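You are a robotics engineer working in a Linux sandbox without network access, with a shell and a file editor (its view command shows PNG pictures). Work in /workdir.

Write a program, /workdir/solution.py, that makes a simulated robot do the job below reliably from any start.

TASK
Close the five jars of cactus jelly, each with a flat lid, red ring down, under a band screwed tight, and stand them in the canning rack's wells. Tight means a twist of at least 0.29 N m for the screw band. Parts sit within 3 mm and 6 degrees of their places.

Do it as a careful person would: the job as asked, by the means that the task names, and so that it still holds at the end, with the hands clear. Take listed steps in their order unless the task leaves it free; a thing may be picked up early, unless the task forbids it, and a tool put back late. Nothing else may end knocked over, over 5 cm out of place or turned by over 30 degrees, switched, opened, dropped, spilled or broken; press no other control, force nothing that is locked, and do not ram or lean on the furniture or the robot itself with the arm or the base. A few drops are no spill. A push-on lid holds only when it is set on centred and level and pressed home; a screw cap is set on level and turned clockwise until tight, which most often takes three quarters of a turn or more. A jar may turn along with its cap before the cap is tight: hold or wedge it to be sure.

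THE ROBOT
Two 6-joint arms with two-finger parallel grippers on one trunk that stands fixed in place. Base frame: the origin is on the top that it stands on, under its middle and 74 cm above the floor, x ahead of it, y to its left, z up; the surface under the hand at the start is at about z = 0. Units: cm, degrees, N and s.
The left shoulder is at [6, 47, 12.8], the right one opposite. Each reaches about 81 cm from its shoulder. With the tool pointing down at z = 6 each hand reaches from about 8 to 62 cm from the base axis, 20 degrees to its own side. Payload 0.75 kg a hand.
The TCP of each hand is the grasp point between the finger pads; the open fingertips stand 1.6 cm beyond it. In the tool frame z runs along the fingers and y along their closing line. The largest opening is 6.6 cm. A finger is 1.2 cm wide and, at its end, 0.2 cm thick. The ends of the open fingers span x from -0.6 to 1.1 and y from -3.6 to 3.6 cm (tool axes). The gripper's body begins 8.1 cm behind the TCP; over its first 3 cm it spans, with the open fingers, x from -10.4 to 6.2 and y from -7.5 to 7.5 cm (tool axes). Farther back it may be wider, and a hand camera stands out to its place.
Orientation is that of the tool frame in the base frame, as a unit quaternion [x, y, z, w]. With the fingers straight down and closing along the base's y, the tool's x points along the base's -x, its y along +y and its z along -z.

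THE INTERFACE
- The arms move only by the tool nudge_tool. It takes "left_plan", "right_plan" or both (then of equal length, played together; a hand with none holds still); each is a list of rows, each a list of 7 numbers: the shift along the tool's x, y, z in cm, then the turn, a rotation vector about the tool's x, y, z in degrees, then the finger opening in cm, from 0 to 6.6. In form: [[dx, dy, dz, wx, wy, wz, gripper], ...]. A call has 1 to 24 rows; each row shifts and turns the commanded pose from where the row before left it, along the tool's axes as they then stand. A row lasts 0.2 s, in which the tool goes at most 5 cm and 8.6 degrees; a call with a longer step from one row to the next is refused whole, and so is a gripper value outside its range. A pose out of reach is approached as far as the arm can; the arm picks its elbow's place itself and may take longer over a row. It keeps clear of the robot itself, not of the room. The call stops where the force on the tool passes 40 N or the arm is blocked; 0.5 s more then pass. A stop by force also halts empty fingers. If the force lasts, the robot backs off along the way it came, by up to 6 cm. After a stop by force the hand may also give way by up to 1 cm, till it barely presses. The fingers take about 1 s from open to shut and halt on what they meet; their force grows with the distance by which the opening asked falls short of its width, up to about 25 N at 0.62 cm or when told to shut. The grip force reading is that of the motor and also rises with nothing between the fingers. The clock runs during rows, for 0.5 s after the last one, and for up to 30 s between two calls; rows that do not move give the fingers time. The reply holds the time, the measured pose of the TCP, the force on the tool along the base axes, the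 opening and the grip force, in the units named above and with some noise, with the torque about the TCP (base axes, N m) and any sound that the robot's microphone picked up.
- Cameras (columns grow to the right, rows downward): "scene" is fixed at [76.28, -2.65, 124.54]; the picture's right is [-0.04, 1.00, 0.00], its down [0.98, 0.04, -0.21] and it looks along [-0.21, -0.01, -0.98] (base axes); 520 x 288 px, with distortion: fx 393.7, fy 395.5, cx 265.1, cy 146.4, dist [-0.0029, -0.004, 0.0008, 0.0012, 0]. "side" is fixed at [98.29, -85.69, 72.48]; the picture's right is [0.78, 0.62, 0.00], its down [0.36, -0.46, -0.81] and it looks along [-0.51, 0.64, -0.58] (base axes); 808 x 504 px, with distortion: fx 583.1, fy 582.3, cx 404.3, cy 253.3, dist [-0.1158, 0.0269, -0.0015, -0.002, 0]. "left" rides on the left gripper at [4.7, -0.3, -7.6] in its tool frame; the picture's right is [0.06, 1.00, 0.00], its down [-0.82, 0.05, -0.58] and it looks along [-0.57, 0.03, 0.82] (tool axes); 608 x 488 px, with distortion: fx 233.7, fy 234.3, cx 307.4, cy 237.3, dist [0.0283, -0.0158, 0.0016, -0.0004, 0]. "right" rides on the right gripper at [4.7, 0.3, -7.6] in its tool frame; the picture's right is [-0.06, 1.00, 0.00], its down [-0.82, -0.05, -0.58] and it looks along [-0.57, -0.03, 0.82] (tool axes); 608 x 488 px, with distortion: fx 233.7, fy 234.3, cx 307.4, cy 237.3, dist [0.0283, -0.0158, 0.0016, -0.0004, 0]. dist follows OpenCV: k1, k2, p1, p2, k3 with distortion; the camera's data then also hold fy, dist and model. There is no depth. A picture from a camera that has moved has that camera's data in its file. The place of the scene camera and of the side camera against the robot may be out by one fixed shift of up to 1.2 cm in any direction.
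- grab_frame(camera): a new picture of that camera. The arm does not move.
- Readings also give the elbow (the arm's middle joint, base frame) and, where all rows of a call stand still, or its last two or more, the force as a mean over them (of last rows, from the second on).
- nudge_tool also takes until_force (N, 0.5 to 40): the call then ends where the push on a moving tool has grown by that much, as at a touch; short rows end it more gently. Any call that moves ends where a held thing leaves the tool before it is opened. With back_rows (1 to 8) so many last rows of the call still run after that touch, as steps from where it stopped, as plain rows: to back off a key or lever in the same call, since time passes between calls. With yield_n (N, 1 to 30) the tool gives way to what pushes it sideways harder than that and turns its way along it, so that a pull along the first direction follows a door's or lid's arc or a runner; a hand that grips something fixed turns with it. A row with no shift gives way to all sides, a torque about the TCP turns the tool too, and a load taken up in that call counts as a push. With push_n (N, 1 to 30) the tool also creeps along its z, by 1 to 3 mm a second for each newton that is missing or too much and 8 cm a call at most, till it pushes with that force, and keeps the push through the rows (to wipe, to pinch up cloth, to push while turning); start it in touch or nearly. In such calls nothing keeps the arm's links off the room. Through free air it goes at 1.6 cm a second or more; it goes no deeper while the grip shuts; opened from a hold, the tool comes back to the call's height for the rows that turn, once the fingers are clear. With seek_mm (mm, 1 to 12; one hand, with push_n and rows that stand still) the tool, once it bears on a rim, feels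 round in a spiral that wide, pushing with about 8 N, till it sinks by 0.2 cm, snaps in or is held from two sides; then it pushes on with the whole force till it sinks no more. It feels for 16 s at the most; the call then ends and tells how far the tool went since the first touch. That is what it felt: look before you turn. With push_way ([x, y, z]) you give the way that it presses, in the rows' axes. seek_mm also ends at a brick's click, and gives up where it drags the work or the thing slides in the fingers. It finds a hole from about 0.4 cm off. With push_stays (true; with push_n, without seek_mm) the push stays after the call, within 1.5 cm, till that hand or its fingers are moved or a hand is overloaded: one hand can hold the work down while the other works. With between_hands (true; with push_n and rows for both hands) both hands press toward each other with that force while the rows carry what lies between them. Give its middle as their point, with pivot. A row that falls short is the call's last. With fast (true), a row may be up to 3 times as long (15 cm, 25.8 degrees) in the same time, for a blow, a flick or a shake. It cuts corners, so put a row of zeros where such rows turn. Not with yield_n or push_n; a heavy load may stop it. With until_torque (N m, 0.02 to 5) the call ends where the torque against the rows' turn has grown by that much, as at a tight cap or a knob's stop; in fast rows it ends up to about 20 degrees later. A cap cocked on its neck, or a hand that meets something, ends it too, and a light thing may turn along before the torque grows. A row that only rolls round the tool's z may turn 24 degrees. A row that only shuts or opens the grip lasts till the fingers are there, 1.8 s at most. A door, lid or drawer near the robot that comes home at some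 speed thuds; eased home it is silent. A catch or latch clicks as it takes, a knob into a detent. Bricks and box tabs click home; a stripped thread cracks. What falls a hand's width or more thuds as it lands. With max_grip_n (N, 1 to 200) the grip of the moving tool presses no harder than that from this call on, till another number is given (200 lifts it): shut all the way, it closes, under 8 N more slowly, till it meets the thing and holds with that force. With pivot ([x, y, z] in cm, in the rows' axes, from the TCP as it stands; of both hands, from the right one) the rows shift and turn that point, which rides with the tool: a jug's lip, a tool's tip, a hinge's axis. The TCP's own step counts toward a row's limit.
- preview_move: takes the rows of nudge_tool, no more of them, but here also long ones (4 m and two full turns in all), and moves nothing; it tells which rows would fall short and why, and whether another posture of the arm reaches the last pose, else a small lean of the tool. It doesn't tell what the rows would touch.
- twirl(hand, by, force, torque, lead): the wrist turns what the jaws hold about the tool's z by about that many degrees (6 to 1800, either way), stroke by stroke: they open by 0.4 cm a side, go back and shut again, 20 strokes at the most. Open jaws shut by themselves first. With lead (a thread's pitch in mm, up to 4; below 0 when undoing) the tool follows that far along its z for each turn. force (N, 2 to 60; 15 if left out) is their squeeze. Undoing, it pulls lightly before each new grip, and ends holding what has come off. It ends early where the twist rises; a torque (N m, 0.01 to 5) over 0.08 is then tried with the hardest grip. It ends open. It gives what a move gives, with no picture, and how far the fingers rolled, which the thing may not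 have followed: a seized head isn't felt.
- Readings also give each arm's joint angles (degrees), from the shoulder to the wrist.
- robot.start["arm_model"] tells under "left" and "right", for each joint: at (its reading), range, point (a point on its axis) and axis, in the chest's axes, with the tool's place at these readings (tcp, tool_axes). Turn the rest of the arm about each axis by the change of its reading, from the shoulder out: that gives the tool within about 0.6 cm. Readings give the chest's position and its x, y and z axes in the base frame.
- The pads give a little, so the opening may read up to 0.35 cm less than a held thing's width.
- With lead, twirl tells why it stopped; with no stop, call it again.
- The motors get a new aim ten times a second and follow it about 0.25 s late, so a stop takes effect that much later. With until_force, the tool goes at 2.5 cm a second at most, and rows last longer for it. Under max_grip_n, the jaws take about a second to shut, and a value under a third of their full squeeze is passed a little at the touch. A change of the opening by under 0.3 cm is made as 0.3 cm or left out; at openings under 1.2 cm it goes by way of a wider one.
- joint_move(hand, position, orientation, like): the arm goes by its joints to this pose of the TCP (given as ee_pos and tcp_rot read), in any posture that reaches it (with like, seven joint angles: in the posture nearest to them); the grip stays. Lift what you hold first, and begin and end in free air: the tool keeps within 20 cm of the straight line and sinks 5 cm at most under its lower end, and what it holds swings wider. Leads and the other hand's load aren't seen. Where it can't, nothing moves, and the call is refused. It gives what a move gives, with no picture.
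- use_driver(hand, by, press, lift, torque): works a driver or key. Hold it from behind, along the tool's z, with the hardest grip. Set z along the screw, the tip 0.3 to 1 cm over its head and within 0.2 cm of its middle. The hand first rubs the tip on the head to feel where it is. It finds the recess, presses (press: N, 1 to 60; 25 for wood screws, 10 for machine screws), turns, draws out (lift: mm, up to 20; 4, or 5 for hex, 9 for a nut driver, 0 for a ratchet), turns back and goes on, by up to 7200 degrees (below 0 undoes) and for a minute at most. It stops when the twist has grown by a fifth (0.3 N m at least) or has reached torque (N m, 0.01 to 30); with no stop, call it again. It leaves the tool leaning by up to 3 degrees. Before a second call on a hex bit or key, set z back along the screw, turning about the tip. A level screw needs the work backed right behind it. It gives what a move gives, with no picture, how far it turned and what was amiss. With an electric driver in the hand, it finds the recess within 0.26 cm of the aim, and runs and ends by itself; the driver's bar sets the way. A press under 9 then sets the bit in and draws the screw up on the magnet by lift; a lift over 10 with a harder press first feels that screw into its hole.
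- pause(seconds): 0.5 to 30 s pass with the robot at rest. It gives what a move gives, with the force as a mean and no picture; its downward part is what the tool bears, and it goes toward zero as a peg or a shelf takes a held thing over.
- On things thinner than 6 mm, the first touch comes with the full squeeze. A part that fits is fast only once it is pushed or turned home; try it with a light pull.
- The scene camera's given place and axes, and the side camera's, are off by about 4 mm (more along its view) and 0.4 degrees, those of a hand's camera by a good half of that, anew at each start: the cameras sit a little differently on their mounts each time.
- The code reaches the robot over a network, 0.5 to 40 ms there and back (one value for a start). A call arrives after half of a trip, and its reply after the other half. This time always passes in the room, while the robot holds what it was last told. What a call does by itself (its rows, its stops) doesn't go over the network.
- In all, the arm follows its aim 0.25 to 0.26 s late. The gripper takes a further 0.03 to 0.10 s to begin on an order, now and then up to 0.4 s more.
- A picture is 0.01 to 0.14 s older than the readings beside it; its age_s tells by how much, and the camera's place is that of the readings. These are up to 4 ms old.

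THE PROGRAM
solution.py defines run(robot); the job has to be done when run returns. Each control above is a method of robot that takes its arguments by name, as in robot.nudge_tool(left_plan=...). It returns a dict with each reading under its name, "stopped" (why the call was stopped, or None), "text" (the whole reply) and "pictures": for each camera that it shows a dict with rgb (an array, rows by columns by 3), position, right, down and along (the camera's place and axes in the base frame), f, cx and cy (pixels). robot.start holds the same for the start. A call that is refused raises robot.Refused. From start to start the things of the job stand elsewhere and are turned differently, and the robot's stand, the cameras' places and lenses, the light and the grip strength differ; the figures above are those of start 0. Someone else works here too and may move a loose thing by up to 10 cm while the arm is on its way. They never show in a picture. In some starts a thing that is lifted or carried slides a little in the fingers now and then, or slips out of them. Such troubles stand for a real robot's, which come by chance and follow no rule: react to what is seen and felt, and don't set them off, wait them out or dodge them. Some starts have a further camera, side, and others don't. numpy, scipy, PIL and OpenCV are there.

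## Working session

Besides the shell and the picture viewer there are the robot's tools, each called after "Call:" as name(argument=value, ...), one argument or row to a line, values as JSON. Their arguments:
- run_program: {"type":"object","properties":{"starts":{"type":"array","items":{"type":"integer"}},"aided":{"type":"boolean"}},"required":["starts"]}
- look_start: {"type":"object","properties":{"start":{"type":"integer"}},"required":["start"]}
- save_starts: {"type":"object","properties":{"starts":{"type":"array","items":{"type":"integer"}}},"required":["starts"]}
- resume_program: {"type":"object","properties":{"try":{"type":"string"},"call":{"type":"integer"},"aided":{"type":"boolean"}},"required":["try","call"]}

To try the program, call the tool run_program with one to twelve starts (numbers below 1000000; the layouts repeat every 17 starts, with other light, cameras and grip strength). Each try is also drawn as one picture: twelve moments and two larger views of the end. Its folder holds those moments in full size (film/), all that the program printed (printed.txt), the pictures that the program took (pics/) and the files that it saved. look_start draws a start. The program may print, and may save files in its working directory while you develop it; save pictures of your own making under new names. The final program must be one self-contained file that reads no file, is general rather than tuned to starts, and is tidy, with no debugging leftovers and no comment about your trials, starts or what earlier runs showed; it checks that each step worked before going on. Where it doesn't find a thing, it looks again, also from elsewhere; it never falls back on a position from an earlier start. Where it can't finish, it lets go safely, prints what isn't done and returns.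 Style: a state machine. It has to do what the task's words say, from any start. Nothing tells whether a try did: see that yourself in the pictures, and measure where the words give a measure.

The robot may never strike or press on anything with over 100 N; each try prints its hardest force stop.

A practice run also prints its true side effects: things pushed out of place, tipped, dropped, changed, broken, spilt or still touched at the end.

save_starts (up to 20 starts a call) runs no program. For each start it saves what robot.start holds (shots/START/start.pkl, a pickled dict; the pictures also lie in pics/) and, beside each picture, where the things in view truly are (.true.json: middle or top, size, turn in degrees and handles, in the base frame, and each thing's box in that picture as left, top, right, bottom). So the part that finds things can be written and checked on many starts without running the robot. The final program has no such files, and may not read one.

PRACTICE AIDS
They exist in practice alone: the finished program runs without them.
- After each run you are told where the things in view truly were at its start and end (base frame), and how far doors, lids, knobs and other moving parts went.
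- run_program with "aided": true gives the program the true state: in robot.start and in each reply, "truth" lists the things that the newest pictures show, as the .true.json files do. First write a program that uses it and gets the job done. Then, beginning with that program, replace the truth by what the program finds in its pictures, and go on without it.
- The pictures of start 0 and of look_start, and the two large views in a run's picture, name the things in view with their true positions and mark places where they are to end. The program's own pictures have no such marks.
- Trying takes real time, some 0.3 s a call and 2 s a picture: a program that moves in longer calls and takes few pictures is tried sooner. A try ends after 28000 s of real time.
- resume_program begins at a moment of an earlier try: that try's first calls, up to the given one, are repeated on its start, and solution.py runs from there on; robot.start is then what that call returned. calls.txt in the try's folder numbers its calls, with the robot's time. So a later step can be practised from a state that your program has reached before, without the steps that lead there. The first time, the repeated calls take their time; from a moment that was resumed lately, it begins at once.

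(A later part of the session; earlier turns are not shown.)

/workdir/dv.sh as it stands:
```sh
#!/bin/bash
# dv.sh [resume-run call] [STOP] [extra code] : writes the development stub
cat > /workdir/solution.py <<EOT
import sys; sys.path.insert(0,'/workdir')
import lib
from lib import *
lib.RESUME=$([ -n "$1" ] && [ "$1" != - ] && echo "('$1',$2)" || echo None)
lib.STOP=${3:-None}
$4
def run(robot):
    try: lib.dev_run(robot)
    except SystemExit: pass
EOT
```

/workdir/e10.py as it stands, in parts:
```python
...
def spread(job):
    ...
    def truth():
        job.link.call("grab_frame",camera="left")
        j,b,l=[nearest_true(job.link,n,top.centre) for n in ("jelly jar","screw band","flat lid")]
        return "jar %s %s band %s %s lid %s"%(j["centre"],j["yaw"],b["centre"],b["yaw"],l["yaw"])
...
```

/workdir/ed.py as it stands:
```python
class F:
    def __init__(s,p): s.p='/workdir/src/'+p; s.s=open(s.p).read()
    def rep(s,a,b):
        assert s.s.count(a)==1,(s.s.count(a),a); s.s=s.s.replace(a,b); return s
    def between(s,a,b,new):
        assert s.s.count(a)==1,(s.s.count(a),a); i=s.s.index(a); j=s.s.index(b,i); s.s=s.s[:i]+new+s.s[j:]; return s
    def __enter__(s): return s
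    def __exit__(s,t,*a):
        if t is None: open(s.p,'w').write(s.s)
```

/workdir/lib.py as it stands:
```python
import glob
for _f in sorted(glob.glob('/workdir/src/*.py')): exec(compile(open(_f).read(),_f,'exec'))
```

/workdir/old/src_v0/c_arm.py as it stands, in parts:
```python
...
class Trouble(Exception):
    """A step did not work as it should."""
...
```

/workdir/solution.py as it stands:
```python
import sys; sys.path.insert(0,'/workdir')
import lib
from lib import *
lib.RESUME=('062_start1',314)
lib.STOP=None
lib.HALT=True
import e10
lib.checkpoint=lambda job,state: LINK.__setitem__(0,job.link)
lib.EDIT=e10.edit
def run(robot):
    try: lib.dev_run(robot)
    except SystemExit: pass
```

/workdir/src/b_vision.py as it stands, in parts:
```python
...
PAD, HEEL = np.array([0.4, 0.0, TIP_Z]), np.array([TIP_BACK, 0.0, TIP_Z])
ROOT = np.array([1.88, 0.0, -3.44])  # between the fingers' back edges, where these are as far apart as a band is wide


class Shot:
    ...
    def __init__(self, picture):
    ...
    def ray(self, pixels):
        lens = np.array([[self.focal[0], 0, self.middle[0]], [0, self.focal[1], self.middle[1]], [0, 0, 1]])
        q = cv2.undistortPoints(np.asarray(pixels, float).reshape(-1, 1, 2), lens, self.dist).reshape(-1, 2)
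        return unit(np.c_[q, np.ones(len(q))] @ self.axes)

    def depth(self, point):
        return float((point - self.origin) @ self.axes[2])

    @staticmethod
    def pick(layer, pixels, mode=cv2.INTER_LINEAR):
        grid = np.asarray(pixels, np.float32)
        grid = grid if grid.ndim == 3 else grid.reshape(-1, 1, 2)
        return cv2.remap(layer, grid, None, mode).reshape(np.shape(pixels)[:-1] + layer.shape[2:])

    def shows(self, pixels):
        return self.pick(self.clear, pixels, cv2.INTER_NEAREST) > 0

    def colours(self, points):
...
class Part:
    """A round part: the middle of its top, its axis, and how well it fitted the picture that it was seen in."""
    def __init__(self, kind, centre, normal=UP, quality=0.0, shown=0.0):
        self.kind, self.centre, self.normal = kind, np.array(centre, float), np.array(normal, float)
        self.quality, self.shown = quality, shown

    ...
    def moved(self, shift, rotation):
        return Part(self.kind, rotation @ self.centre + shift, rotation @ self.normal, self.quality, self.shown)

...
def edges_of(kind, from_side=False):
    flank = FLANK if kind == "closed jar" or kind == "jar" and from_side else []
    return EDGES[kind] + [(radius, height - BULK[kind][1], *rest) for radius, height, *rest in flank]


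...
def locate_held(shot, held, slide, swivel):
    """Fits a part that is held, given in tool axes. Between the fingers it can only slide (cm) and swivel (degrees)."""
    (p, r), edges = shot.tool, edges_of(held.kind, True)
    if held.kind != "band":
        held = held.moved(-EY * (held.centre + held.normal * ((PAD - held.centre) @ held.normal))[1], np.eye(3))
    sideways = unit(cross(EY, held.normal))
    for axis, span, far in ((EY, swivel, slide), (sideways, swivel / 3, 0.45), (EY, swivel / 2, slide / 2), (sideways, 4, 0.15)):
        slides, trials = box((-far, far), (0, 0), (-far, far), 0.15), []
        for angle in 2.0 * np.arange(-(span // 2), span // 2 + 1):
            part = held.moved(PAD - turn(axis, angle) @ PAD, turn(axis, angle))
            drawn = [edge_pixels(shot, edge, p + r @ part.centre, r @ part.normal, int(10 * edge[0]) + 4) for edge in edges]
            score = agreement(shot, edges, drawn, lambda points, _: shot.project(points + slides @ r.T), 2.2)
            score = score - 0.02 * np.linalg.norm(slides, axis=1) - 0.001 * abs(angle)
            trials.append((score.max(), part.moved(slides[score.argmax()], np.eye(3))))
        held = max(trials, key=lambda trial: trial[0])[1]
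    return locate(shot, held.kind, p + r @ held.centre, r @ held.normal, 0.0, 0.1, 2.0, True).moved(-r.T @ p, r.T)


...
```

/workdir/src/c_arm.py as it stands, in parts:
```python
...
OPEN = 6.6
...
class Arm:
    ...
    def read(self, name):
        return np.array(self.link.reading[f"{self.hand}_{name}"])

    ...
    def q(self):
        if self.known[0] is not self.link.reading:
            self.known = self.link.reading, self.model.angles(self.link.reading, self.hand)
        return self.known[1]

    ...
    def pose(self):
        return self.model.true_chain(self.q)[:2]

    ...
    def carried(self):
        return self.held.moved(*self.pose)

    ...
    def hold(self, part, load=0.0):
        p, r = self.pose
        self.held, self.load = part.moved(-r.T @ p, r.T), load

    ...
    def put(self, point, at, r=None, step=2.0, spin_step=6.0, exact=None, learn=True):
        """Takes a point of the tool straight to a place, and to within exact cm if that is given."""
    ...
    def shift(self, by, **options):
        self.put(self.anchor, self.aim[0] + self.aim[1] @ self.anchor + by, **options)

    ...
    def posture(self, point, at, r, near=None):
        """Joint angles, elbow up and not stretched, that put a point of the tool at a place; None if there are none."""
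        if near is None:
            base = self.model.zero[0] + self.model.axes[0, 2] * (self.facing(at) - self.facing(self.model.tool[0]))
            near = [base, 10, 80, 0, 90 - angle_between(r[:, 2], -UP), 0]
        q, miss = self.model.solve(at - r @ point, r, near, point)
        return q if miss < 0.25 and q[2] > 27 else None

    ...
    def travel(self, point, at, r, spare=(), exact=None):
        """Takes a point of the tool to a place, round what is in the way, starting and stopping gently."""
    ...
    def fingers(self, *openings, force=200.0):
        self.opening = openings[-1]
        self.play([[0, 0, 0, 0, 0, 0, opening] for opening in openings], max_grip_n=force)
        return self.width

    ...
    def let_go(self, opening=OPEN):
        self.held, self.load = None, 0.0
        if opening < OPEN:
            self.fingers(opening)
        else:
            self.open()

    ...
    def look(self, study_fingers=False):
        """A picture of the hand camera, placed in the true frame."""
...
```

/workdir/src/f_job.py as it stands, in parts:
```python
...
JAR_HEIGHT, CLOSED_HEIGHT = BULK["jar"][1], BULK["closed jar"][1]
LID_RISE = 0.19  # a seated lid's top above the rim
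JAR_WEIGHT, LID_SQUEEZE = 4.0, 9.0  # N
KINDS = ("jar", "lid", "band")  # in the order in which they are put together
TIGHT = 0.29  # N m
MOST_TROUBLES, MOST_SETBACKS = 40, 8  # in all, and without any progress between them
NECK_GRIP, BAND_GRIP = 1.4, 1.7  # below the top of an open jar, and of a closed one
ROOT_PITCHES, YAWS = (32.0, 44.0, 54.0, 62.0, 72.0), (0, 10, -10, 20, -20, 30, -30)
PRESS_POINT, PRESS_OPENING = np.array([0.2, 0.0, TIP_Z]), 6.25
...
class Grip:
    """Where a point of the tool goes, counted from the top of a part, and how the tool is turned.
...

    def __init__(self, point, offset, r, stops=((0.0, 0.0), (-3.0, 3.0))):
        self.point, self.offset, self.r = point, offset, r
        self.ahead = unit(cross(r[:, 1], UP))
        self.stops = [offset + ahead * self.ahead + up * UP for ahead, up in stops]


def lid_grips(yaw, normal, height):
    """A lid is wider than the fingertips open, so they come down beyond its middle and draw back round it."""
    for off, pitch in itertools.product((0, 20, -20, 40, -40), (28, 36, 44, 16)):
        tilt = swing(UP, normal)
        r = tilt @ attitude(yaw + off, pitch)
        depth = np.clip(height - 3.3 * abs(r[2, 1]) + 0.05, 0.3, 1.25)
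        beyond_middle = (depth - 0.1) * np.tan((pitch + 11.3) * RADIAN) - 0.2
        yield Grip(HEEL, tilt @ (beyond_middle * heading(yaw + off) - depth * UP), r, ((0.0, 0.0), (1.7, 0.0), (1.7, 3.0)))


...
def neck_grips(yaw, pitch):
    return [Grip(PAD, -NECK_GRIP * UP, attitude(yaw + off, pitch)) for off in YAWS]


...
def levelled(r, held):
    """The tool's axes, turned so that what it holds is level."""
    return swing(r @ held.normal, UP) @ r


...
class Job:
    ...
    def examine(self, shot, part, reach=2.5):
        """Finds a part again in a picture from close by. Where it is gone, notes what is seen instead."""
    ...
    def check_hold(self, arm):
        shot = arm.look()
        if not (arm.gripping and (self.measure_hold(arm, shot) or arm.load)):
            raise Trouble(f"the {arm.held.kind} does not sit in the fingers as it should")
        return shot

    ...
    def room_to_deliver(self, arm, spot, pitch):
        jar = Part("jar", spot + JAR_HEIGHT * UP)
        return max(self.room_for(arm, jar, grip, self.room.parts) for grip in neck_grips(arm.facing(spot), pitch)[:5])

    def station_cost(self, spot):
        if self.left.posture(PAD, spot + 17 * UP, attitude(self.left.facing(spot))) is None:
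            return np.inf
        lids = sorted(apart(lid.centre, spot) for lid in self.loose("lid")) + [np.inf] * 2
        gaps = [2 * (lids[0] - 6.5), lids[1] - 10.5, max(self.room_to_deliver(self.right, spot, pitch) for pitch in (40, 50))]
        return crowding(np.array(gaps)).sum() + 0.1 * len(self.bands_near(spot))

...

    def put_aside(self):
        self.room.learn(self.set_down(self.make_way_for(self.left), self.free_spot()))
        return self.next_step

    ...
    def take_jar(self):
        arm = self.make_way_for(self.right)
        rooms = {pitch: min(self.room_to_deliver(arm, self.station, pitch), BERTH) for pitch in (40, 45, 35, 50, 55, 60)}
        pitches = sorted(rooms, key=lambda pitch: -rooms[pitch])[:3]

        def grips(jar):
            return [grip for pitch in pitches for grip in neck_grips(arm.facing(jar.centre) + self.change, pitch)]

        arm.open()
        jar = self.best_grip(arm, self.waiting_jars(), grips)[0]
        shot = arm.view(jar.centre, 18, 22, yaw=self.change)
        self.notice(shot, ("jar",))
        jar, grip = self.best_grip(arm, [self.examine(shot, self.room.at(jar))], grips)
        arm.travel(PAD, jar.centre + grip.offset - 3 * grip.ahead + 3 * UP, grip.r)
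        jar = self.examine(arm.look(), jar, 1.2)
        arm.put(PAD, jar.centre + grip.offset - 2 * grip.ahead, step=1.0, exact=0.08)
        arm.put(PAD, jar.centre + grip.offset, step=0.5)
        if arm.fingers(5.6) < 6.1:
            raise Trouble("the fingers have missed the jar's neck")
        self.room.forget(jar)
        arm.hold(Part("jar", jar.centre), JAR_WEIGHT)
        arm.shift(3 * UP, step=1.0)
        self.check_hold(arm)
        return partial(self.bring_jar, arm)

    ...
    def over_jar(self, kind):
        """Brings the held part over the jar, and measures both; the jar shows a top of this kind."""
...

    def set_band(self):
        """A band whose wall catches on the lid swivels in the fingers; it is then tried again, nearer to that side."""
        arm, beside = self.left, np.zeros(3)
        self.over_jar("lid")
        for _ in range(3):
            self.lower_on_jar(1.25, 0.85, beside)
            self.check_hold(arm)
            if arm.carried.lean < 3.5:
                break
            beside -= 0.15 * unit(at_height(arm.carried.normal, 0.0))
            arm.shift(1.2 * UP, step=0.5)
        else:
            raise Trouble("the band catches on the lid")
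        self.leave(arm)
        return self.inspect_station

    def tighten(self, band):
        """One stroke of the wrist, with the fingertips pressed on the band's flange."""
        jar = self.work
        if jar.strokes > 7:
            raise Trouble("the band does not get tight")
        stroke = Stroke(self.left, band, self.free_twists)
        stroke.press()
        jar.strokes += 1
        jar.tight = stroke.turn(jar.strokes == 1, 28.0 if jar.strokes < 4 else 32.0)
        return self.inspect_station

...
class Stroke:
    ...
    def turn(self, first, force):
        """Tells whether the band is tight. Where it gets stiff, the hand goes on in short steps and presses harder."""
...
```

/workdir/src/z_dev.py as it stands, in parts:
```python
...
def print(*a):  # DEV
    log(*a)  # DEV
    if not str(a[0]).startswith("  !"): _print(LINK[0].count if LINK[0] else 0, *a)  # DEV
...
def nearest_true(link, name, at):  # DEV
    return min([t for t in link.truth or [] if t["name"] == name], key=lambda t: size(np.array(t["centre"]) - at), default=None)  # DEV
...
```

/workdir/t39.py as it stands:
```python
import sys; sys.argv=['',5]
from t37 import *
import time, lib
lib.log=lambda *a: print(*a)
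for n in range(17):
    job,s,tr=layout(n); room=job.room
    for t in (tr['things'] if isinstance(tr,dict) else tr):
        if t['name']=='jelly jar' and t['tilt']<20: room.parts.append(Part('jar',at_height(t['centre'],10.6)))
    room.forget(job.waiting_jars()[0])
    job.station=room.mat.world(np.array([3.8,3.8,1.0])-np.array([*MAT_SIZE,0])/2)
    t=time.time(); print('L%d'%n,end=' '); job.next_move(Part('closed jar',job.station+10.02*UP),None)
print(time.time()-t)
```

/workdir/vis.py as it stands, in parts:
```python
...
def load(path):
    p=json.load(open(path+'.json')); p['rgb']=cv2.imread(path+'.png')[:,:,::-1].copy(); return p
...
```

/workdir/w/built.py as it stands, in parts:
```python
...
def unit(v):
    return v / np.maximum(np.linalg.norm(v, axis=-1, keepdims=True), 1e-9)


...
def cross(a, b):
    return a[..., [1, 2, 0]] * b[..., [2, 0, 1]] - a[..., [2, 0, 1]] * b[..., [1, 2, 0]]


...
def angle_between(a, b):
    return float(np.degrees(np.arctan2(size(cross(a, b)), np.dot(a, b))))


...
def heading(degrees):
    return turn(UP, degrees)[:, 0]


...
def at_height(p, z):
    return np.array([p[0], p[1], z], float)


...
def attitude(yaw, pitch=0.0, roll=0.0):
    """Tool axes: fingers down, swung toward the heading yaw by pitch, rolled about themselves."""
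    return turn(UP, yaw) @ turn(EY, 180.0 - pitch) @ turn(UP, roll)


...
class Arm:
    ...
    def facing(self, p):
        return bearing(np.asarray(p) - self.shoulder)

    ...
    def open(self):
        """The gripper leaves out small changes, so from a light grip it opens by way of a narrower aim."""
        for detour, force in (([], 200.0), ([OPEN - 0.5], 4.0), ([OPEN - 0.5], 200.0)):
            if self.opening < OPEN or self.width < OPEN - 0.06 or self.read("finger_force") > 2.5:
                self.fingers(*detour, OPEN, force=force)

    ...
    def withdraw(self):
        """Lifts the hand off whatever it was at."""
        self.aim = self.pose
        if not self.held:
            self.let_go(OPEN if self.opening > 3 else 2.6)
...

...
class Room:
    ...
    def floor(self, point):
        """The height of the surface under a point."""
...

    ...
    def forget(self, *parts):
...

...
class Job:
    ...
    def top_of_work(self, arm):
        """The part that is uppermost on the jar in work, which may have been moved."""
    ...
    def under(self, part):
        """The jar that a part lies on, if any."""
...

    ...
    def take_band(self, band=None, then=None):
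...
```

```bash
cd /workdir && cat > p1.py <<'EOF'
from ed import F
with F('b_vision.py') as f:
    f.rep('''ROOT = np.array([1.88, 0.0, -3.44])  # between the fingers' back edges, where these are as far apart as a band is wide
''','''# The open fingertips are too close for a jar, but the fingers' back edges spread: here they fit its neck, and its band.
WAIST, ROOT = np.array([1.28, 0.0, -0.44]), np.array([1.88, 0.0, -3.44])
''')
    f.rep('''    (p, r), edges = shot.tool, edges_of(held.kind, True)
    if held.kind != "band":
        held = held.moved(-EY * (held.centre + held.normal * ((PAD - held.centre) @ held.normal))[1], np.eye(3))''',
'''    (p, r), edges, pivot = shot.tool, edges_of(held.kind, True), PAD if held.kind == "band" else WAIST
    if held.kind != "band":
        held = held.moved(-EY * (held.centre + held.normal * ((pivot - held.centre) @ held.normal))[1], np.eye(3))''')
    f.rep("part = held.moved(PAD - turn(axis, angle) @ PAD, turn(axis, angle))","part = held.moved(pivot - turn(axis, angle) @ pivot, turn(axis, angle))")
with F('c_arm.py') as f:
    f.rep('''"""Joint angles, elbow up and not stretched, that put a point of the tool at a place; None if there are none."""''',
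          '''"""Joint angles, with elbow and wrist both bent, that put a point of the tool at a place; None if there are none."""''')
    f.rep("return q if miss < 0.25 and q[2] > 27 else None","return q if miss < 0.25 and q[2] > 27 and q[4] > 13 else None")
    f.rep("near = [base, 10, 80, 0, 90 - angle_between(r[:, 2], -UP), 0]","near = [base, 10, 80, 0, max(90 - angle_between(r[:, 2], -UP), 45), 0]")
with F('f_job.py') as f:
    f.rep("NECK_GRIP, BAND_GRIP = 1.4, 1.7  # below the top of an open jar, and of a closed one\nROOT_PITCHES, YAWS = (32.0, 44.0, 54.0, 62.0, 72.0), (0, 10, -10, 20, -20, 30, -30)",
          "NECK_GRIP, BAND_GRIP = 0.75, 1.7  # below the top of an open jar, and of a closed one\nROOT_PITCHES, YAWS = (32.0, 44.0, 54.0, 62.0), (0, 10, -10, 20, -20, 30, -30)")
    f.rep("(28, 36, 44, 16))","(40, 32, 46, 22))")
    f.rep("beyond_middle = (depth - 0.1) * np.tan((pitch + 11.3) * RADIAN) - 0.2","beyond_middle = max((depth - 0.1) * np.tan((pitch + 11.3) * RADIAN) + 0.15, 0.8 + 0.55 * (depth - 0.3))")
    f.rep("    return [Grip(PAD, -NECK_GRIP * UP, attitude(yaw + off, pitch)) for off in YAWS]",
          "    return [Grip(WAIST, -NECK_GRIP * UP, attitude(yaw + off, pitch), ((0.0, 0.0), (0.0, 3.2))) for off in YAWS]")
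    f.rep("def __init__(self, point, offset, r, stops=((0.0, 0.0), (-3.0, 3.0))):","def __init__(self, point, offset, r, stops=((0.0, 0.0), (0.0, 3.0))):")
    f.between('''    @staticmethod
    def leave(arm):''','    def put_aside','''    def leave(self, arm):
        """Lets go of what has been set down, and takes the fingers off it the way they came."""
        held, ahead = arm.held, unit(cross(arm.aim[1][:, 1], UP))
        if arm.load:
            arm.load = 0.0
            arm.shift(0.1 * UP, learn=False)
        arm.let_go(2.0 if held.kind == "band" else OPEN)
        if held.kind == "lid":
            arm.shift(-min(0.4, arm.pose[0][2] + arm.pose[1][2] @ HEEL - self.room.floor(arm.pose[0])) * UP, step=0.3, learn=False)
        arm.shift(1.5 * (ahead if held.kind == "lid" else UP), step=0.5, learn=False)
        arm.shift(3.2 * UP, step=0.9)
        if held.kind == "lid" and arm.fingers(5.6, force=LID_SQUEEZE) > 5.9:
            arm.held = held
            raise Trouble("the lid has stayed in the fingers")

''')
    f.between("        arm.travel(PAD, jar.centre + grip.offset - 3 * grip.ahead + 3 * UP, grip.r)","        self.room.forget(jar)\n        arm.hold(Part(\"jar\"",
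'''        arm.travel(WAIST, jar.centre - 2 * grip.ahead + 4 * UP, grip.r, exact=0.15)
        jar = self.examine(arm.look(), jar, 1.2)
        arm.put(WAIST, jar.centre + 1.7 * UP, step=0.7, exact=0.06)
        arm.put(WAIST, jar.centre + 0.3 * UP, step=0.35, exact=0.1)
        arm.put(WAIST, jar.centre + grip.offset, step=0.3)
        log("at", arm.pose[0] + arm.pose[1] @ WAIST - jar.centre - grip.offset, arm.read("contact_force"))  # DEV
        if arm.fingers(5.0) < 5.8:
            raise Trouble("the fingers have missed the jar's neck")
''')
    f.rep("for pitch in (40, 45, 35, 50, 55, 60)}","for pitch in (45, 40, 50, 55)}")
    f.rep("max(self.room_to_deliver(self.right, spot, pitch) for pitch in (40, 50))]","max(self.room_to_deliver(self.right, spot, pitch) for pitch in (45, 50))]")
    f.between("    def set_band(self):","    def tighten",'''    def set_band(self):
        """A band fits the lid closely, so its far side is dipped beside the lid and drawn against it before it is levelled."""
        arm = self.left
        self.over_jar("lid")
        level = levelled(arm.aim[1], arm.held)
        out = unit(at_height(level @ (arm.held.centre - PAD), 0.0))
        edge, hook = arm.held.foot + BAND_BORE * out @ level, self.work.centre + BAND_BORE * out + (LID_RISE - 0.45) * UP
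        arm.put(edge, hook + 0.45 * out + 1.0 * UP, turn(cross(UP, out), HOOK_TILT) @ level, step=0.8, exact=0.07)
        arm.put(edge, hook + 0.4 * out, step=0.3, exact=0.1)
        log("dipped", arm.pose[0] + arm.pose[1] @ edge - hook, out, arm.read("contact_force"))  # DEV
        arm.put(edge, hook - 0.08 * out, step=0.15, learn=False)
        log("hooked", arm.pose[0] + arm.pose[1] @ edge - hook, arm.read("contact_force"))  # DEV
        arm.put(edge, hook - 0.05 * out - 0.15 * UP, level, spin_step=1.5, learn=False)
        log("lowered", arm.carried.centre - self.work.centre, arm.read("contact_force"))  # DEV
        self.check_hold(arm)
        if arm.carried.lean > 4.5:
            raise Trouble("the band catches on the lid")
        self.leave(arm)
        return self.inspect_station

''')
    f.rep("LID_RISE = 0.19  # a seated lid's top above the rim\n","LID_RISE = 0.19  # a seated lid's top above the rim\nBAND_BORE, HOOK_TILT = 3.45, 10.0\n")
EOF
python p1.py && OMP_NUM_THREADS=1 python -u t39.py; grep "==" runs/074_start8/log.txt | head -30
```

```text
L0 plan [('0.30', 3, 'r', 62), ('0.17', 1, 'l', 32), ('0.18', 2, 'r', 32), ('0.32', 4, 'l', 44), ('0.18', 0, 'l', 32), ('0.35', 1, 'l', 32)]
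L1 plan [('0.22', 1, 'l', 54), ('0.26', 4, 'r', 62), ('0.22', 1, 'l', 54), ('0.37', 3, 'r', 32), ('0.22', 1, 'l', 54), ('0.18', 2, 'r', 32), ('0.27', 1, 'l', 54), ('0.46', 0, 'l', 32)]
L2 plan [('0.25', 4, 'r', 62), ('0.42', 3, 'r', 54), ('0.34', 2, 'r', 54), ('0.41', 1, 'r', 54), ('0.57', 0, 'l', 44)]
L3 plan [('0.34', 0, 'l', 62), ('0.17', 2, 'l', 32), ('0.23', 4, 'r', 32), ('0.17', 2, 'l', 32), ('0.19', 3, 'r', 32), ('0.18', 2, 'l', 32), ('0.37', 1, 'l', 32)]
L4 plan [('0.17', 0, 'l', 32), ('0.20', 3, 'r', 44), ('0.17', 0, 'l', 32), ('0.22', 2, 'r', 44), ('0.27', 1, 'l', 54), ('0.44', 4, 'l', 62), ('0.45', 0, 'l', 32)]
L5 plan [('0.22', 1, 'l', 54), ('0.17', 3, 'r', 32), ('0.19', 0, 'l', 44), ('0.33', 4, 'r', 44), ('0.22', 1, 'l', 54), ('0.18', 2, 'r', 32), ('0.21', 0, 'l', 44), ('0.50', 1, 'l', 44)]
L6 plan [('0.17', 4, 'l', 32), ('0.19', 2, 'r', 44), ('0.17', 4, 'l', 32), ('0.20', 1, 'r', 32), ('0.27', 3, 'l', 62), ('0.27', 4, 'l', 32), ('0.48', 0, 'l', 44)]
L7 plan [('0.20', 0, 'l', 44), ('0.17', 3, 'r', 32), ('0.20', 0, 'l', 44), ('0.18', 2, 'r', 32), ('0.20', 0, 'l', 44), ('0.26', 4, 'r', 32), ('0.23', 0, 'l', 44), ('0.58', 1, 'l', 44)]
L8 plan [('0.23', 1, 'l', 54), ('0.48', 4, 'r', 62), ('0.23', 1, 'l', 54), ('0.36', 3, 'r', 32), ('0.23', 1, 'l', 54), ('0.18', 2, 'r', 32), ('0.26', 1, 'l', 54), ('0.56', 0, 'l', 62)]
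L9 plan [('0.27', 3, 'l', 62), ('0.17', 1, 'l', 32), ('0.18', 2, 'r', 32), ('0.33', 4, 'l', 44), ('0.18', 0, 'l', 32), ('0.34', 1, 'l', 32)]
L10 plan [('0.21', 3, 'l', 44), ('0.30', 1, 'r', 62), ('0.21', 3, 'l', 44), ('0.23', 0, 'r', 44), ('0.21', 3, 'l', 44), ('0.43', 4, 'r', 44), ('0.29', 2, 'l', 62), ('0.57', 3, 'l', 44)]
L11 plan [('0.39', 3, 'r', 62), ('0.22', 0, 'l', 54), ('0.21', 2, 'r', 32), ('0.22', 0, 'l', 54), ('0.41', 4, 'r', 44), ('0.56', 1, 'r', 62), ('0.58', 0, 'l', 54)]
L12 plan [('0.21', 3, 'r', 54), ('0.24', 2, 'r', 44), ('0.38', 4, 'r', 44), ('0.22', 0, 'l', 44), ('0.47', 1, 'l', 44)]
L13 plan [('0.22', 4, 'l', 54), ('0.22', 2, 'r', 54), ('0.22', 4, 'l', 54), ('0.24', 1, 'r', 44), ('0.22', 4, 'l', 54), ('0.93', 3, 'r', 62), ('0.41', 4, 'l', 54), ('1.04', 0, 'r', 54)]
L14 plan [('0.22', 1, 'l', 54), ('2.55', 4, 'r', 62), ('0.22', 1, 'l', 54), ('0.48', 3, 'r', 62), ('0.22', 1, 'l', 54), ('0.18', 2, 'r', 32), ('0.26', 1, 'l', 54), ('0.57', 0, 'l', 44)]
L15 plan [('0.29', 3, 'r', 62), ('0.41', 4, 'l', 54), ('0.20', 1, 'l', 44), ('0.18', 2, 'r', 32), ('0.18', 0, 'l', 32), ('0.32', 1, 'l', 32)]
L16 plan [('0.23', 3, 'r', 54), ('0.30', 2, 'r', 44), ('0.37', 4, 'r', 44), ('0.29', 0, 'l', 54), ('0.57', 1, 'r', 44)]
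3.8328335285186768
0 == survey t 0 real 0
51 == choose_station t 112 real 164
51 == next_step t 112 real 164
51 == take_band t 112 real 164
60 == put_aside t 124 real 182
69 == next_step t 136 real 202
69 == take_lid t 136 real 202
84 == next_step t 152 real 225
84 == take_jar t 152 real 225
96 == bring_jar t 169 real 264
108 == inspect_station t 189 real 320
113 == regroup t 199 real 343
113 == take_stock t 199 real 343
117 == regroup t 205 real 357
117 == take_stock t 205 real 357
121 == regroup t 211 real 374
121 == take_stock t 211 real 374
125 == regroup t 217 real 390
125 == put_aside t 217 real 390
134 == next_step t 231 real 419
134 == take_lid t 231 real 419
147 == next_step t 245 real 439
147 == take_jar t 245 real 439
159 == bring_jar t 262 real 481
170 == inspect_station t 281 real 531
173 == set_lid t 289 real 548
187 == inspect_station t 304 real 579
189 == take_band t 306 real 582
200 == set_band t 319 real 599
217 == inspect_station t 337 real 633
```

```bash
cd /workdir && cat > e11.py <<'EOF'
import lib
from lib import *
def truth(job,at):
    j,b,l=[nearest_true(job.link,n,at) for n in ("jelly jar","screw band","flat lid")]
    return "jar %s t%s band %s t%s lid %s t%s"%(j["centre"],j["tilt"],b["centre"],b["tilt"],l["centre"],l["tilt"])
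def hook(job):
    arm=job.left; inner=job.over_jar; errs=iter([(0,0),(0.15,0),(-0.15,0),(0,0.15),(0,-0.15),(0.2,0.2),(-0.2,-0.2),(0,0)])
    def over(kind):
        inner(kind); e=next(errs); job.work.centre=job.work.centre+[*e,0]; log("ERR",e)
    job.over_jar=over
    job.take_band()
    for k in range(7):
        try: job.set_band()
        except Trouble as t:
            log("TROUBLE",t); arm.withdraw(); log(truth(job,job.work.centre)); continue
        top,shot=job.top_of_work(arm); log("RESULT",truth(job,top.centre))
        job.work.centre=at_height(top.centre,job.work.centre[2])
        job.take_band(top)
def edit(job): return partial(hook,job)
EOF
./dv.sh 074_start8 189 None "lib.HALT=True
import e11
lib.checkpoint=lambda job,state: LINK.__setitem__(0,job.link)
lib.EDIT=e11.edit"; cat solution.py
```

```text
import sys; sys.path.insert(0,'/workdir')
import lib
from lib import *
lib.RESUME=('074_start8',189)
lib.STOP=None
lib.HALT=True
import e11
lib.checkpoint=lambda job,state: LINK.__setitem__(0,job.link)
lib.EDIT=e11.edit
def run(robot):
    try: lib.dev_run(robot)
    except SystemExit: pass
```

Call:
resume_program(
  try="074_start8",
  call=189,
  aided=true,
)

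```text
start 8: the program ran to its end; ended at 400 s after 85 calls; force stops 0; side effects: none; picture: runs/076_start8/film.png
truly, at the start (base frame, cm): canning rack middle [54.5, -9.8, 1.9], turned 87.0 degrees; jelly jar middle [55.3, -52.2, 5.8], turned -106.0 degrees; flat lid middle [63.9, 11.5, 2.4], turned 90.0 degrees; jelly jar middle [57.1, -29.0, 5.8], turned 12.0 degrees; flat lid middle [63.8, 21.9, 2.4], turned 90.0 degrees; jelly jar middle [68.3, -33.8, 5.8], turned -177.0 degrees; flat lid middle [63.8, 32.3, 2.4], turned 90.0 degrees; jelly jar middle [42.1, -50.7, 5.8], turned 152.0 degrees; flat lid middle [63.7, 42.7, 2.4], turned 90.0 degrees; jelly jar middle [42.7, -33.0, 5.8], turned 167.0 degrees; flat lid middle [52.8, 16.7, 2.4], turned 90.0 degrees; screw band middle [41.9, 11.4, 1.8], turned 90.0 degrees; screw band middle [41.8, 21.8, 1.8], turned 90.0 degrees; screw band middle [41.8, 32.2, 1.8], turned 90.0 degrees; screw band middle [39.1, 44.2, 1.8], turned -120.0 degrees; screw band middle [52.7, 37.5, 1.8], turned 90.0 degrees
truly, at the end (base frame, cm): canning rack middle [54.5, -9.8, 1.9], turned 87.0 degrees; jelly jar middle [55.3, -52.2, 5.8], turned -106.0 degrees; flat lid middle [63.9, 11.5, 2.4], turned 90.0 degrees; jelly jar middle [38.4, -1.1, 3.4], turned 0.0 degrees; flat lid middle [63.8, 21.9, 2.4], turned 90.0 degrees; jelly jar middle [68.3, -33.8, 5.8], turned -177.0 degrees; flat lid middle [63.8, 32.3, 2.4], turned 90.0 degrees; jelly jar middle [42.1, -50.7, 5.8], turned 152.0 degrees; flat lid middle [63.7, 42.7, 2.4], turned 90.0 degrees; jelly jar middle [40.7, 10.1, 5.8], turned 180.0 degrees; flat lid middle [41.7, 10.0, 10.8], turned 54.0 degrees; screw band middle [50.8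, 27.8, 1.8], turned 111.0 degrees; screw band middle [42.4, 9.8, 11.0], turned 73.0 degrees; screw band middle [41.8, 32.2, 1.8], turned 90.0 degrees; screw band middle [39.1, 44.2, 1.8], turned -120.0 degrees; screw band middle [52.7, 37.5, 1.8], turned 90.0 degrees
274 Trouble: the fingers have missed the band's wall
```

```bash
cd /workdir && cut -c1-210 runs/076_start8/log.txt
```

```text
192 examine band [42.01 21.59  2.83] lean 0.5 q 0.80 1.00 | true [41.8, 21.8, 1.8] d [ 0.21 -0.22  0.2 ] tilt 0
204 hold band q 0.83 0.57 moved [-0.27  0.19 -0.  ] 1.5 w 0.82 33.3 ahead/up [0.34 0.64] True
204 hold band [42.08 21.49  6.09] lean 1.2 q 0.83 0.57 | true [41.9, 21.7, 5.1] d [ 0.2  -0.21  0.16] tilt 1
209 hold band q 0.77 0.56 moved [-0.    0.01  0.02] 0.5 w 0.82 32.8 ahead/up [0.34 0.58] True
209 hold band [42.15  8.79 14.81] lean 0.5 q 0.77 0.56 | true [41.9, 9.0, 13.8] d [ 0.26 -0.21  0.18] tilt 0
209 under it [ 0.   -0.01  0.17] q 0.59 0.36
209 ERR (0, 0)
218 dipped [0.29 0.27 0.  ] [0.7  0.71 0.  ] [-1.4  1.3 -0.4]
219 hooked [ 0.09 -0.02  0.1 ] [ 8.2 -7.9  1.3]
220 lowered [ 0.17 -0.12  1.74] [-1.6  2.4  7.8]
221 hold band q 0.75 0.54 moved [-0.   -0.02  0.18] 3.5 w 0.78 33.5 ahead/up [0.34 0.73] True
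221 hold band [41.21  9.7  12.74] lean 2.8 q 0.75 0.54 | true [41.0, 9.9, 11.7] d [ 0.24 -0.17  0.21] tilt 2
226 work shows band off 0.66 rise 1.26 lean 20.0
226 top band [41.46  9.52 12.05] lean 20.0 q 0.65 1.00 | true [41.1, 9.8, 11.0] d [ 0.11 -0.14  0.27] tilt 18
226 RESULT jar [40.7, 10.1, 5.8] t0 band [41.1, 9.8, 11.0] t18 lid [40.7, 10.1, 10.6] t0
240 hold band q 0.78 0.58 moved [-0.15  0.07  0.22] 0.5 w 0.68 33.0 ahead/up [ 0.38 -0.24] True
240 hold band [41.4   9.54 14.28] lean 19.4 q 0.78 0.58 | true [40.9, 9.9, 13.2] d [ 0.26 -0.22  0.3 ] tilt 19
244 hold band q 0.82 0.58 moved [ 0.04  0.02 -0.09] 1.1 w 0.68 33.1 ahead/up [0.36 0.1 ] True
244 hold band [42.68  8.44 14.66] lean 1.1 q 0.82 0.58 | true [42.4, 8.6, 13.7] d [ 0.29 -0.15  0.13] tilt 1
244 under it [-0.53  0.29  0.18] q 0.62 0.42
244 ERR (0.15, 0)
253 dipped [0.27 0.3  0.02] [0.7  0.71 0.  ] [-3.2  3.6 -4.2]
254 hooked [0.17 0.   0.11] [ 7.3 -6.   0.3]
255 lowered [0.27 0.04 1.77] [-1.3  4.2  6.7]
256 hold band q 0.79 0.58 moved [-0.02  0.02  0.07] 2.3 w 0.68 33.1 ahead/up [0.33 0.11] True
256 hold band [41.46  9.76 12.64] lean 1.8 q 0.79 0.58 | true [41.2, 10.0, 11.7] d [ 0.27 -0.22  0.11] tilt 1
261 work shows band off 1.31 rise 2.37 lean 1.2
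261 top band [40.07 10.64 13.16] lean 1.2 q 0.41 0.93 | true [41.3, 9.8, 10.8] d [-1.25  0.83  1.53] tilt 28
261 RESULT jar [40.7, 10.1, 5.8] t0 band [41.3, 9.8, 10.8] t28 lid [40.6, 10.1, 10.6] t0
274 w 0.0
274 Trouble: the fingers have missed the band's wall
```

```bash
cd /workdir && cat > t44.py <<'EOF'
from ld import *
import re
def vec(s): return np.array([float(x) for x in s.replace(',',' ').split()])
rows={'set_band':[], 'set_lid':[]}
for run in sorted(glob.glob('runs/074_start*')):
    L=open(run+'/log.txt').read().split('\n')
    top=None
    for i,l in enumerate(L):
        m=re.match(r'(\d+) top (\w+) \[(.*?)\].*true \[(.*?)\] d \[(.*?)\] tilt (\d+)',l)
        if m: top=(m[2],vec(m[3]),vec(m[4]),vec(m[5]))
        m=re.match(r'(\d+) == (set_band|set_lid)',l)
        if not m or top is None: continue
        st=m[2]; job,_=pickle.load(open(run+'/state_%s.pkl'%m[1],'rb'))
        hold=under=low=res=None
        for k in L[i+1:i+16]:
            h=re.match(r'(\d+) hold \w+ \[(.*?)\].*true \[(.*?)\] d \[(.*?)\]',k)
            if h and under is None: hold=vec(h[4])
            u=re.match(r'(\d+) under it \[(.*?)\] q (\S+) (\S+)',k)
            if u and under is None: under=vec(u[2]); q=(u[3],u[4]); call=u[1]
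            u=re.match(r'(\d+) lowered \[(.*?)\] \[(.*?)\]',k)
            if u and low is None: low=vec(u[2])
            u=re.match(r'(\d+) top (\w+) \[(.*?)\].*true \[(.*?)\] d \[(.*?)\] tilt (\d+)',k)
            if u and res is None: res=vec(u[4])-top[2]; tilt=u[6]
        if hold is None or under is None or low is None or res is None: continue
        a=heading(job.left.facing(job.work.centre)); B=np.array([a,cross(UP,a),UP])
        d_under=job.work.centre+under-top[2]
        e1=B@(d_under-hold); e2=B@(top[3]-hold)
        rows[st].append(np.r_[e1[:2],e2[:2]])
        print(run[-7:],call,st,'under-hold',e1[:2],'top-hold',e2[:2],'uz %.2f'%under[2],q,'low',B@low,'res',(B@res)[:2],tilt)
for k,v in rows.items(): print(k,np.median(v,0),np.std(v,0))
EOF
OMP_NUM_THREADS=1 python -u t44.py | sort -k3,3 -s
```

```text
set_lid [-0.06 -0.02 -0.   -0.05] [0.14 0.28 0.08 0.08]
set_band [ 0.04  0.    0.04 -0.02] [0.05 0.05 0.05 0.05]
_start1 242 set_band under-hold [-0.   -0.02] top-hold [-0.01 -0.01] uz 0.21 ('0.68', '0.37') low [-0.02 -0.04 -0.02] res [-0.07 -0.07] 0
_start1 500 set_band under-hold [0.06 0.06] top-hold [0.07 0.07] uz 0.20 ('0.66', '0.34') low [-0.01 -0.01 -0.03] res [-0.01  0.14] 0
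_start2 170 set_band under-hold [ 0.08 -0.05] top-hold [ 0.05 -0.12] uz 0.07 ('0.64', '0.34') low [-0.02 -0.08  0.03] res [-0.01 -0.85] 27
_start2 269 set_band under-hold [ 0.05 -0.07] top-hold [ 0.04 -0.07] uz 0.16 ('0.61', '0.34') low [-0.   -0.1   0.05] res [ 0.06 -0.92] 30
_start2 325 set_band under-hold [0.05 0.02] top-hold [ 0.1  -0.02] uz 0.30 ('0.57', '0.30') low [ 0.18 -0.02  0.52] res [0.07 0.07] 11
_start2 404 set_band under-hold [-0.07 -0.09] top-hold [-0.08 -0.06] uz 0.14 ('0.69', '0.33') low [0.09 0.05 0.01] res [0.08 0.35] 0
_start2 590 set_band under-hold [ 0.07 -0.05] top-hold [ 0.05 -0.08] uz 0.17 ('0.66', '0.33') low [0.05 0.02 0.07] res [-0.21 -0.07] 0
_start2 769 set_band under-hold [ 0.09 -0.03] top-hold [ 0.06 -0.04] uz 0.18 ('0.56', '0.34') low [ 0.04  0.06 -0.02] res [0.15 0.28] 0
_start2 946 set_band under-hold [0.12 0.  ] top-hold [0.11 0.01] uz 0.16 ('0.60', '0.33') low [-0.04 -0.03  0.04] res [0. 0.] 0
_start3 147 set_band under-hold [ 0.04 -0.05] top-hold [ 0.07 -0.05] uz 0.13 ('0.72', '0.33') low [ 0.12 -0.06  0.3 ] res [0. 0.] 0
_start3 348 set_band under-hold [-0.04  0.07] top-hold [-0.    0.05] uz 0.16 ('0.75', '0.36') low [ 0.04  0.02 -0.02] res [-0.28  0.03] 16
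_start3 638 set_band under-hold [-0.02  0.06] top-hold [-0.    0.06] uz 0.17 ('0.52', '0.35') low [-0.02 -0.03  0.  ] res [-0.21  0.09] 14
_start3 677 set_band under-hold [-0.05  0.02] top-hold [ 0.04 -0.02] uz 0.18 ('0.63', '0.36') low [-0.04 -0.03  0.05] res [-0.01 -0.14] 0
_start3 1021 set_band under-hold [0.04 0.03] top-hold [0.07 0.02] uz 0.19 ('0.65', '0.34') low [ 0.04 -0.06  0.56] res [-0.07  0.07] 0
_start5 370 set_band under-hold [0.05 0.02] top-hold [ 0.02 -0.01] uz 0.08 ('0.63', '0.32') low [-0.02 -0.03  0.03] res [-0.01 -0.14] 0
_start5 581 set_band under-hold [ 0.02 -0.05] top-hold [-0.01 -0.06] uz 0.11 ('0.57', '0.34') low [0.28 0.01 0.59] res [ 0.07 -0.07] 0
_start5 798 set_band under-hold [-0.02 -0.07] top-hold [-0.05 -0.09] uz 0.10 ('0.64', '0.33') low [ 0.01  0.01 -0.05] res [-0.06 -0.36] 0
_start8 205 set_band under-hold [-0.01  0.03] top-hold [-0.03  0.01] uz 0.16 ('0.62', '0.39') low [ 0.02  0.02 -0.01] res [0.21 0.22] 0
_start8 412 set_band under-hold [0.01 0.05] top-hold [-0.05  0.03] uz 0.08 ('0.60', '0.36') low [ 0.24 -0.01  0.4 ] res [-0.35 -0.08] 16
_start8 441 set_band under-hold [0.06 0.01] top-hold [ 0.11 -0.02] uz 0.04 ('0.62', '0.34') low [-0.09 -0.08 -0.2 ] res [-0.08  0.21] 0
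_start1 176 set_lid under-hold [-0.11  0.04] top-hold [-0.06  0.01] uz -0.00 ('0.81', '0.46') low [ 0.52 -0.26  1.2 ] res [-0.5   0.05] 4
_start1 206 set_lid under-hold [ 0.06 -1.02] top-hold [-0.01  0.06] uz -0.01 ('0.88', '0.39') low [-0.02 -0.15 -0.03] res [ 0.18 -0.98] 0
_start1 470 set_lid under-hold [-0.05 -0.01] top-hold [ 0.07 -0.06] uz -0.02 ('0.73', '0.57') low [ 0.29 -0.12  0.49] res [-0.07 -0.07] 0
_start2 141 set_lid under-hold [-0.08 -0.  ] top-hold [-0.05 -0.02] uz -0.08 ('0.90', '0.48') low [ 0.24 -0.15  1.19] res [-0.43 -0.27] 0
_start2 236 set_lid under-hold [-0.07 -0.04] top-hold [-0.02 -0.12] uz -0.10 ('0.64', '0.60') low [ 0.08 -0.06  0.16] res [-0.07  0.07] 0
_start2 374 set_lid under-hold [ 0.52 -0.79] top-hold [ 0.01 -0.04] uz -0.03 ('0.92', '0.44') low [ 0.14 -0.13  0.07] res [ 0.62 -0.65] 0
_start2 561 set_lid under-hold [-0.05 -0.09] top-hold [ 0.   -0.21] uz 0.00 ('0.83', '0.40') low [ 0.16 -0.1   0.44] res [-0.07  0.07] 0
_start2 741 set_lid under-hold [-0.02 -0.05] top-hold [ 0.1  -0.12] uz 0.00 ('0.83', '0.42') low [ 0.22 -0.17  0.39] res [0.07 0.07] 0
_start2 914 set_lid under-hold [-0.03 -0.03] top-hold [ 0.1  -0.14] uz -0.01 ('0.86', '0.42') low [ 0.2  -0.19  1.14] res [-0.5  -0.34] 0
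_start3 119 set_lid under-hold [-0.09 -0.02] top-hold [-0.09 -0.02] uz -0.08 ('0.94', '0.40') low [ 0.21 -0.12  0.18] res [0. 0.] 0
_start3 323 set_lid under-hold [-0.1   0.08] top-hold [-0.1   0.01] uz -0.02 ('0.93', '0.45') low [ 0.26 -0.03  0.26] res [0.11 0.49] 0
_start3 481 set_lid under-hold [0.   0.04] top-hold [ 0.08 -0.01] uz -0.02 ('0.94', '0.41') low [ 0.22 -0.11  0.27] res [ 0.14 -0.01] 0
_start3 910 set_lid under-hold [ 0.02 -0.01] top-hold [ 0.1  -0.06] uz -0.04 ('0.88', '0.49') low [ 0.4  -0.27  1.17] res [-1.3  -1.24] 4
_start3 993 set_lid under-hold [0.04 0.11] top-hold [0.14 0.11] uz -0.00 ('0.88', '0.41') low [-0.02 -0.01  0.05] res [0. 0.] 0
_start5 108 set_lid under-hold [-0.1   0.02] top-hold [-0.03 -0.01] uz 0.01 ('0.85', '0.40') low [0.51 0.36 1.12] res [ 0.85 -0.27] 0
_start5 339 set_lid under-hold [-0.11  0.04] top-hold [-0.08 -0.05] uz -0.01 ('0.93', '0.49') low [0.13 0.   0.18] res [-0.06  0.08] 0
_start5 554 set_lid under-hold [-0.11 -0.03] top-hold [ 0.02 -0.08] uz 0.03 ('0.98', '0.37') low [0.24 0.08 0.35] res [0. 0.] 0
_start5 766 set_lid under-hold [-0.17  0.05] top-hold [-0.17 -0.02] uz 0.01 ('0.94', '0.38') low [0.01 0.04 0.15] res [-0.14 -0.  ] 0
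_start8 175 set_lid under-hold [-0.11 -0.08] top-hold [-0.09 -0.16] uz 0.01 ('0.89', '0.29') low [0.13 0.04 0.28] res [0. 0.] 0
_start8 386 set_lid under-hold [ 0.01 -0.09] top-hold [ 0.04 -0.16] uz -0.07 ('0.86', '0.35') low [ 0.04 -0.03  0.03] res [ 0.07 -0.07] 0
```

```bash
cd /workdir && cat t22.py; ls runs/076_start8/pics | head -20; python - <<'EOF'
import cv2,glob,numpy as np
fs=sorted(glob.glob('/workdir/runs/076_start8/pics/*left.png')); print(fs)
EOF
```

```text
from ld import *
import sys
ims=[]
for spec in sys.argv[2:]:
    run,calls=spec.split(':'); S=shots_of(run,None,lambda c,h:str(c) in calls.split(','))
    for c in calls.split(','):
        sh=S[int(c)]; im=canvas(sh)
        if sh.held: draw(sh,sh.held.kind,sh.held.moved(*sh.tool),im)
        cv2.putText(im,run+':'+c,(3,14),0,0.5,(0,255,0),1); ims.append(im)
sheet(ims,int(sys.argv[1]))
222_left.json
222_left.png
226_left.json
226_left.png
238_left.json
238_left.png
244_left.json
244_left.png
256_left.json
256_left.png
262_left.json
262_left.png
265_left.json
265_left.png
276_left.json
276_left.png
281_left.json
281_left.png
293_left.json
293_left.png
['/workdir/runs/076_start8/pics/222_left.png', '/workdir/runs/076_start8/pics/226_left.png', '/workdir/runs/076_start8/pics/238_left.png', '/workdir/runs/076_start8/pics/244_left.png', '/workdir/runs/076_start8/pics/256_left.png', '/workdir/runs/076_start8/pics/262_left.png', '/workdir/runs/076_start8/pics/265_left.png', '/workdir/runs/076_start8/pics/276_left.png', '/workdir/runs/076_start8/pics/281_left.png', '/workdir/runs/076_start8/pics/293_left.png', '/workdir/runs/076_start8/pics/299_left.png', '/workdir/runs/076_start8/pics/302_left.png']
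```

```bash
cd /workdir && cat ld.py; python t22.py 3 076_start8:209,221,226,244,256,261
```

```text
from lib import *; import builtins; print=builtins.print
import glob,json,os
def folder(run): return sorted(glob.glob('/workdir/runs/%s*'%run))[0]
def job_of(run,call=None):
    d=folder(run); calls=sorted(int(f.split('_')[-1][:-4]) for f in glob.glob(d+'/state_*.pkl'))
    return pickle.load(open(d+'/state_%d.pkl'%(calls[-1] if call is None else call),'rb'))[0]
def shots_of(run,job=None,want=None):
    """count -> shot"""
    d=folder(run); out={}
    pics=[f for f in sorted(glob.glob(d+'/pics/*.png'),key=lambda f:int(os.path.basename(f).split('_')[0])) if not os.path.basename(f).startswith('000_')]
    grabs=[int(l.split()[0]) for l in open(d+'/calls.txt') if 'grab_frame' in l][-len(pics):]
    by=dict(zip(grabs,pics))
    for count,hand,origin,axes,tool,q,width,focal,middle,dist,held in pickle.load(open(d+'/shots.pkl','rb')):
        if count not in by or want and not want(count,held): continue
        f=by[count]; assert hand in f,(f,hand)
        sh=Shot(dict(rgb=cv2.imread(f)[...,::-1],position=origin,right=axes[0],down=axes[1],along=axes[2],f=focal[0],fy=focal[1],cx=middle[0],cy=middle[1],dist=dist))
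        sh.tool,sh.q,sh.hand,sh.width,sh.file=tool,q,hand,width,f; sh.held=held and Part(*held)
        sh.hide_fingers(*tool,width)
        if job: getattr(job,hand).place(sh)
        out[count]=sh
    return out
def canvas(sh,zoom=1): return cv2.resize(np.ascontiguousarray(sh.image[...,::-1]).astype(np.uint8),None,fx=zoom,fy=zoom,interpolation=cv2.INTER_CUBIC)
def dots(im,sh,pts,zoom=1,col=(0,255,0)):
    for p in (sh.project(pts)+.5)*zoom-.5:
        if np.abs(p).max()<5000: cv2.circle(im,(int(p[0]*16),int(p[1]*16)),20,col,-1,8,4)
def sheet(ims,cols,name='w/a.png'):
    H=max(i.shape[0] for i in ims);W=max(i.shape[1] for i in ims)
    out=np.zeros((H*((len(ims)+cols-1)//cols),W*cols,3),np.uint8)
    for k,i in enumerate(ims): out[k//cols*H:k//cols*H+i.shape[0],k%cols*W:k%cols*W+i.shape[1]]=i
    cv2.imwrite('/workdir/'+name,out)
```

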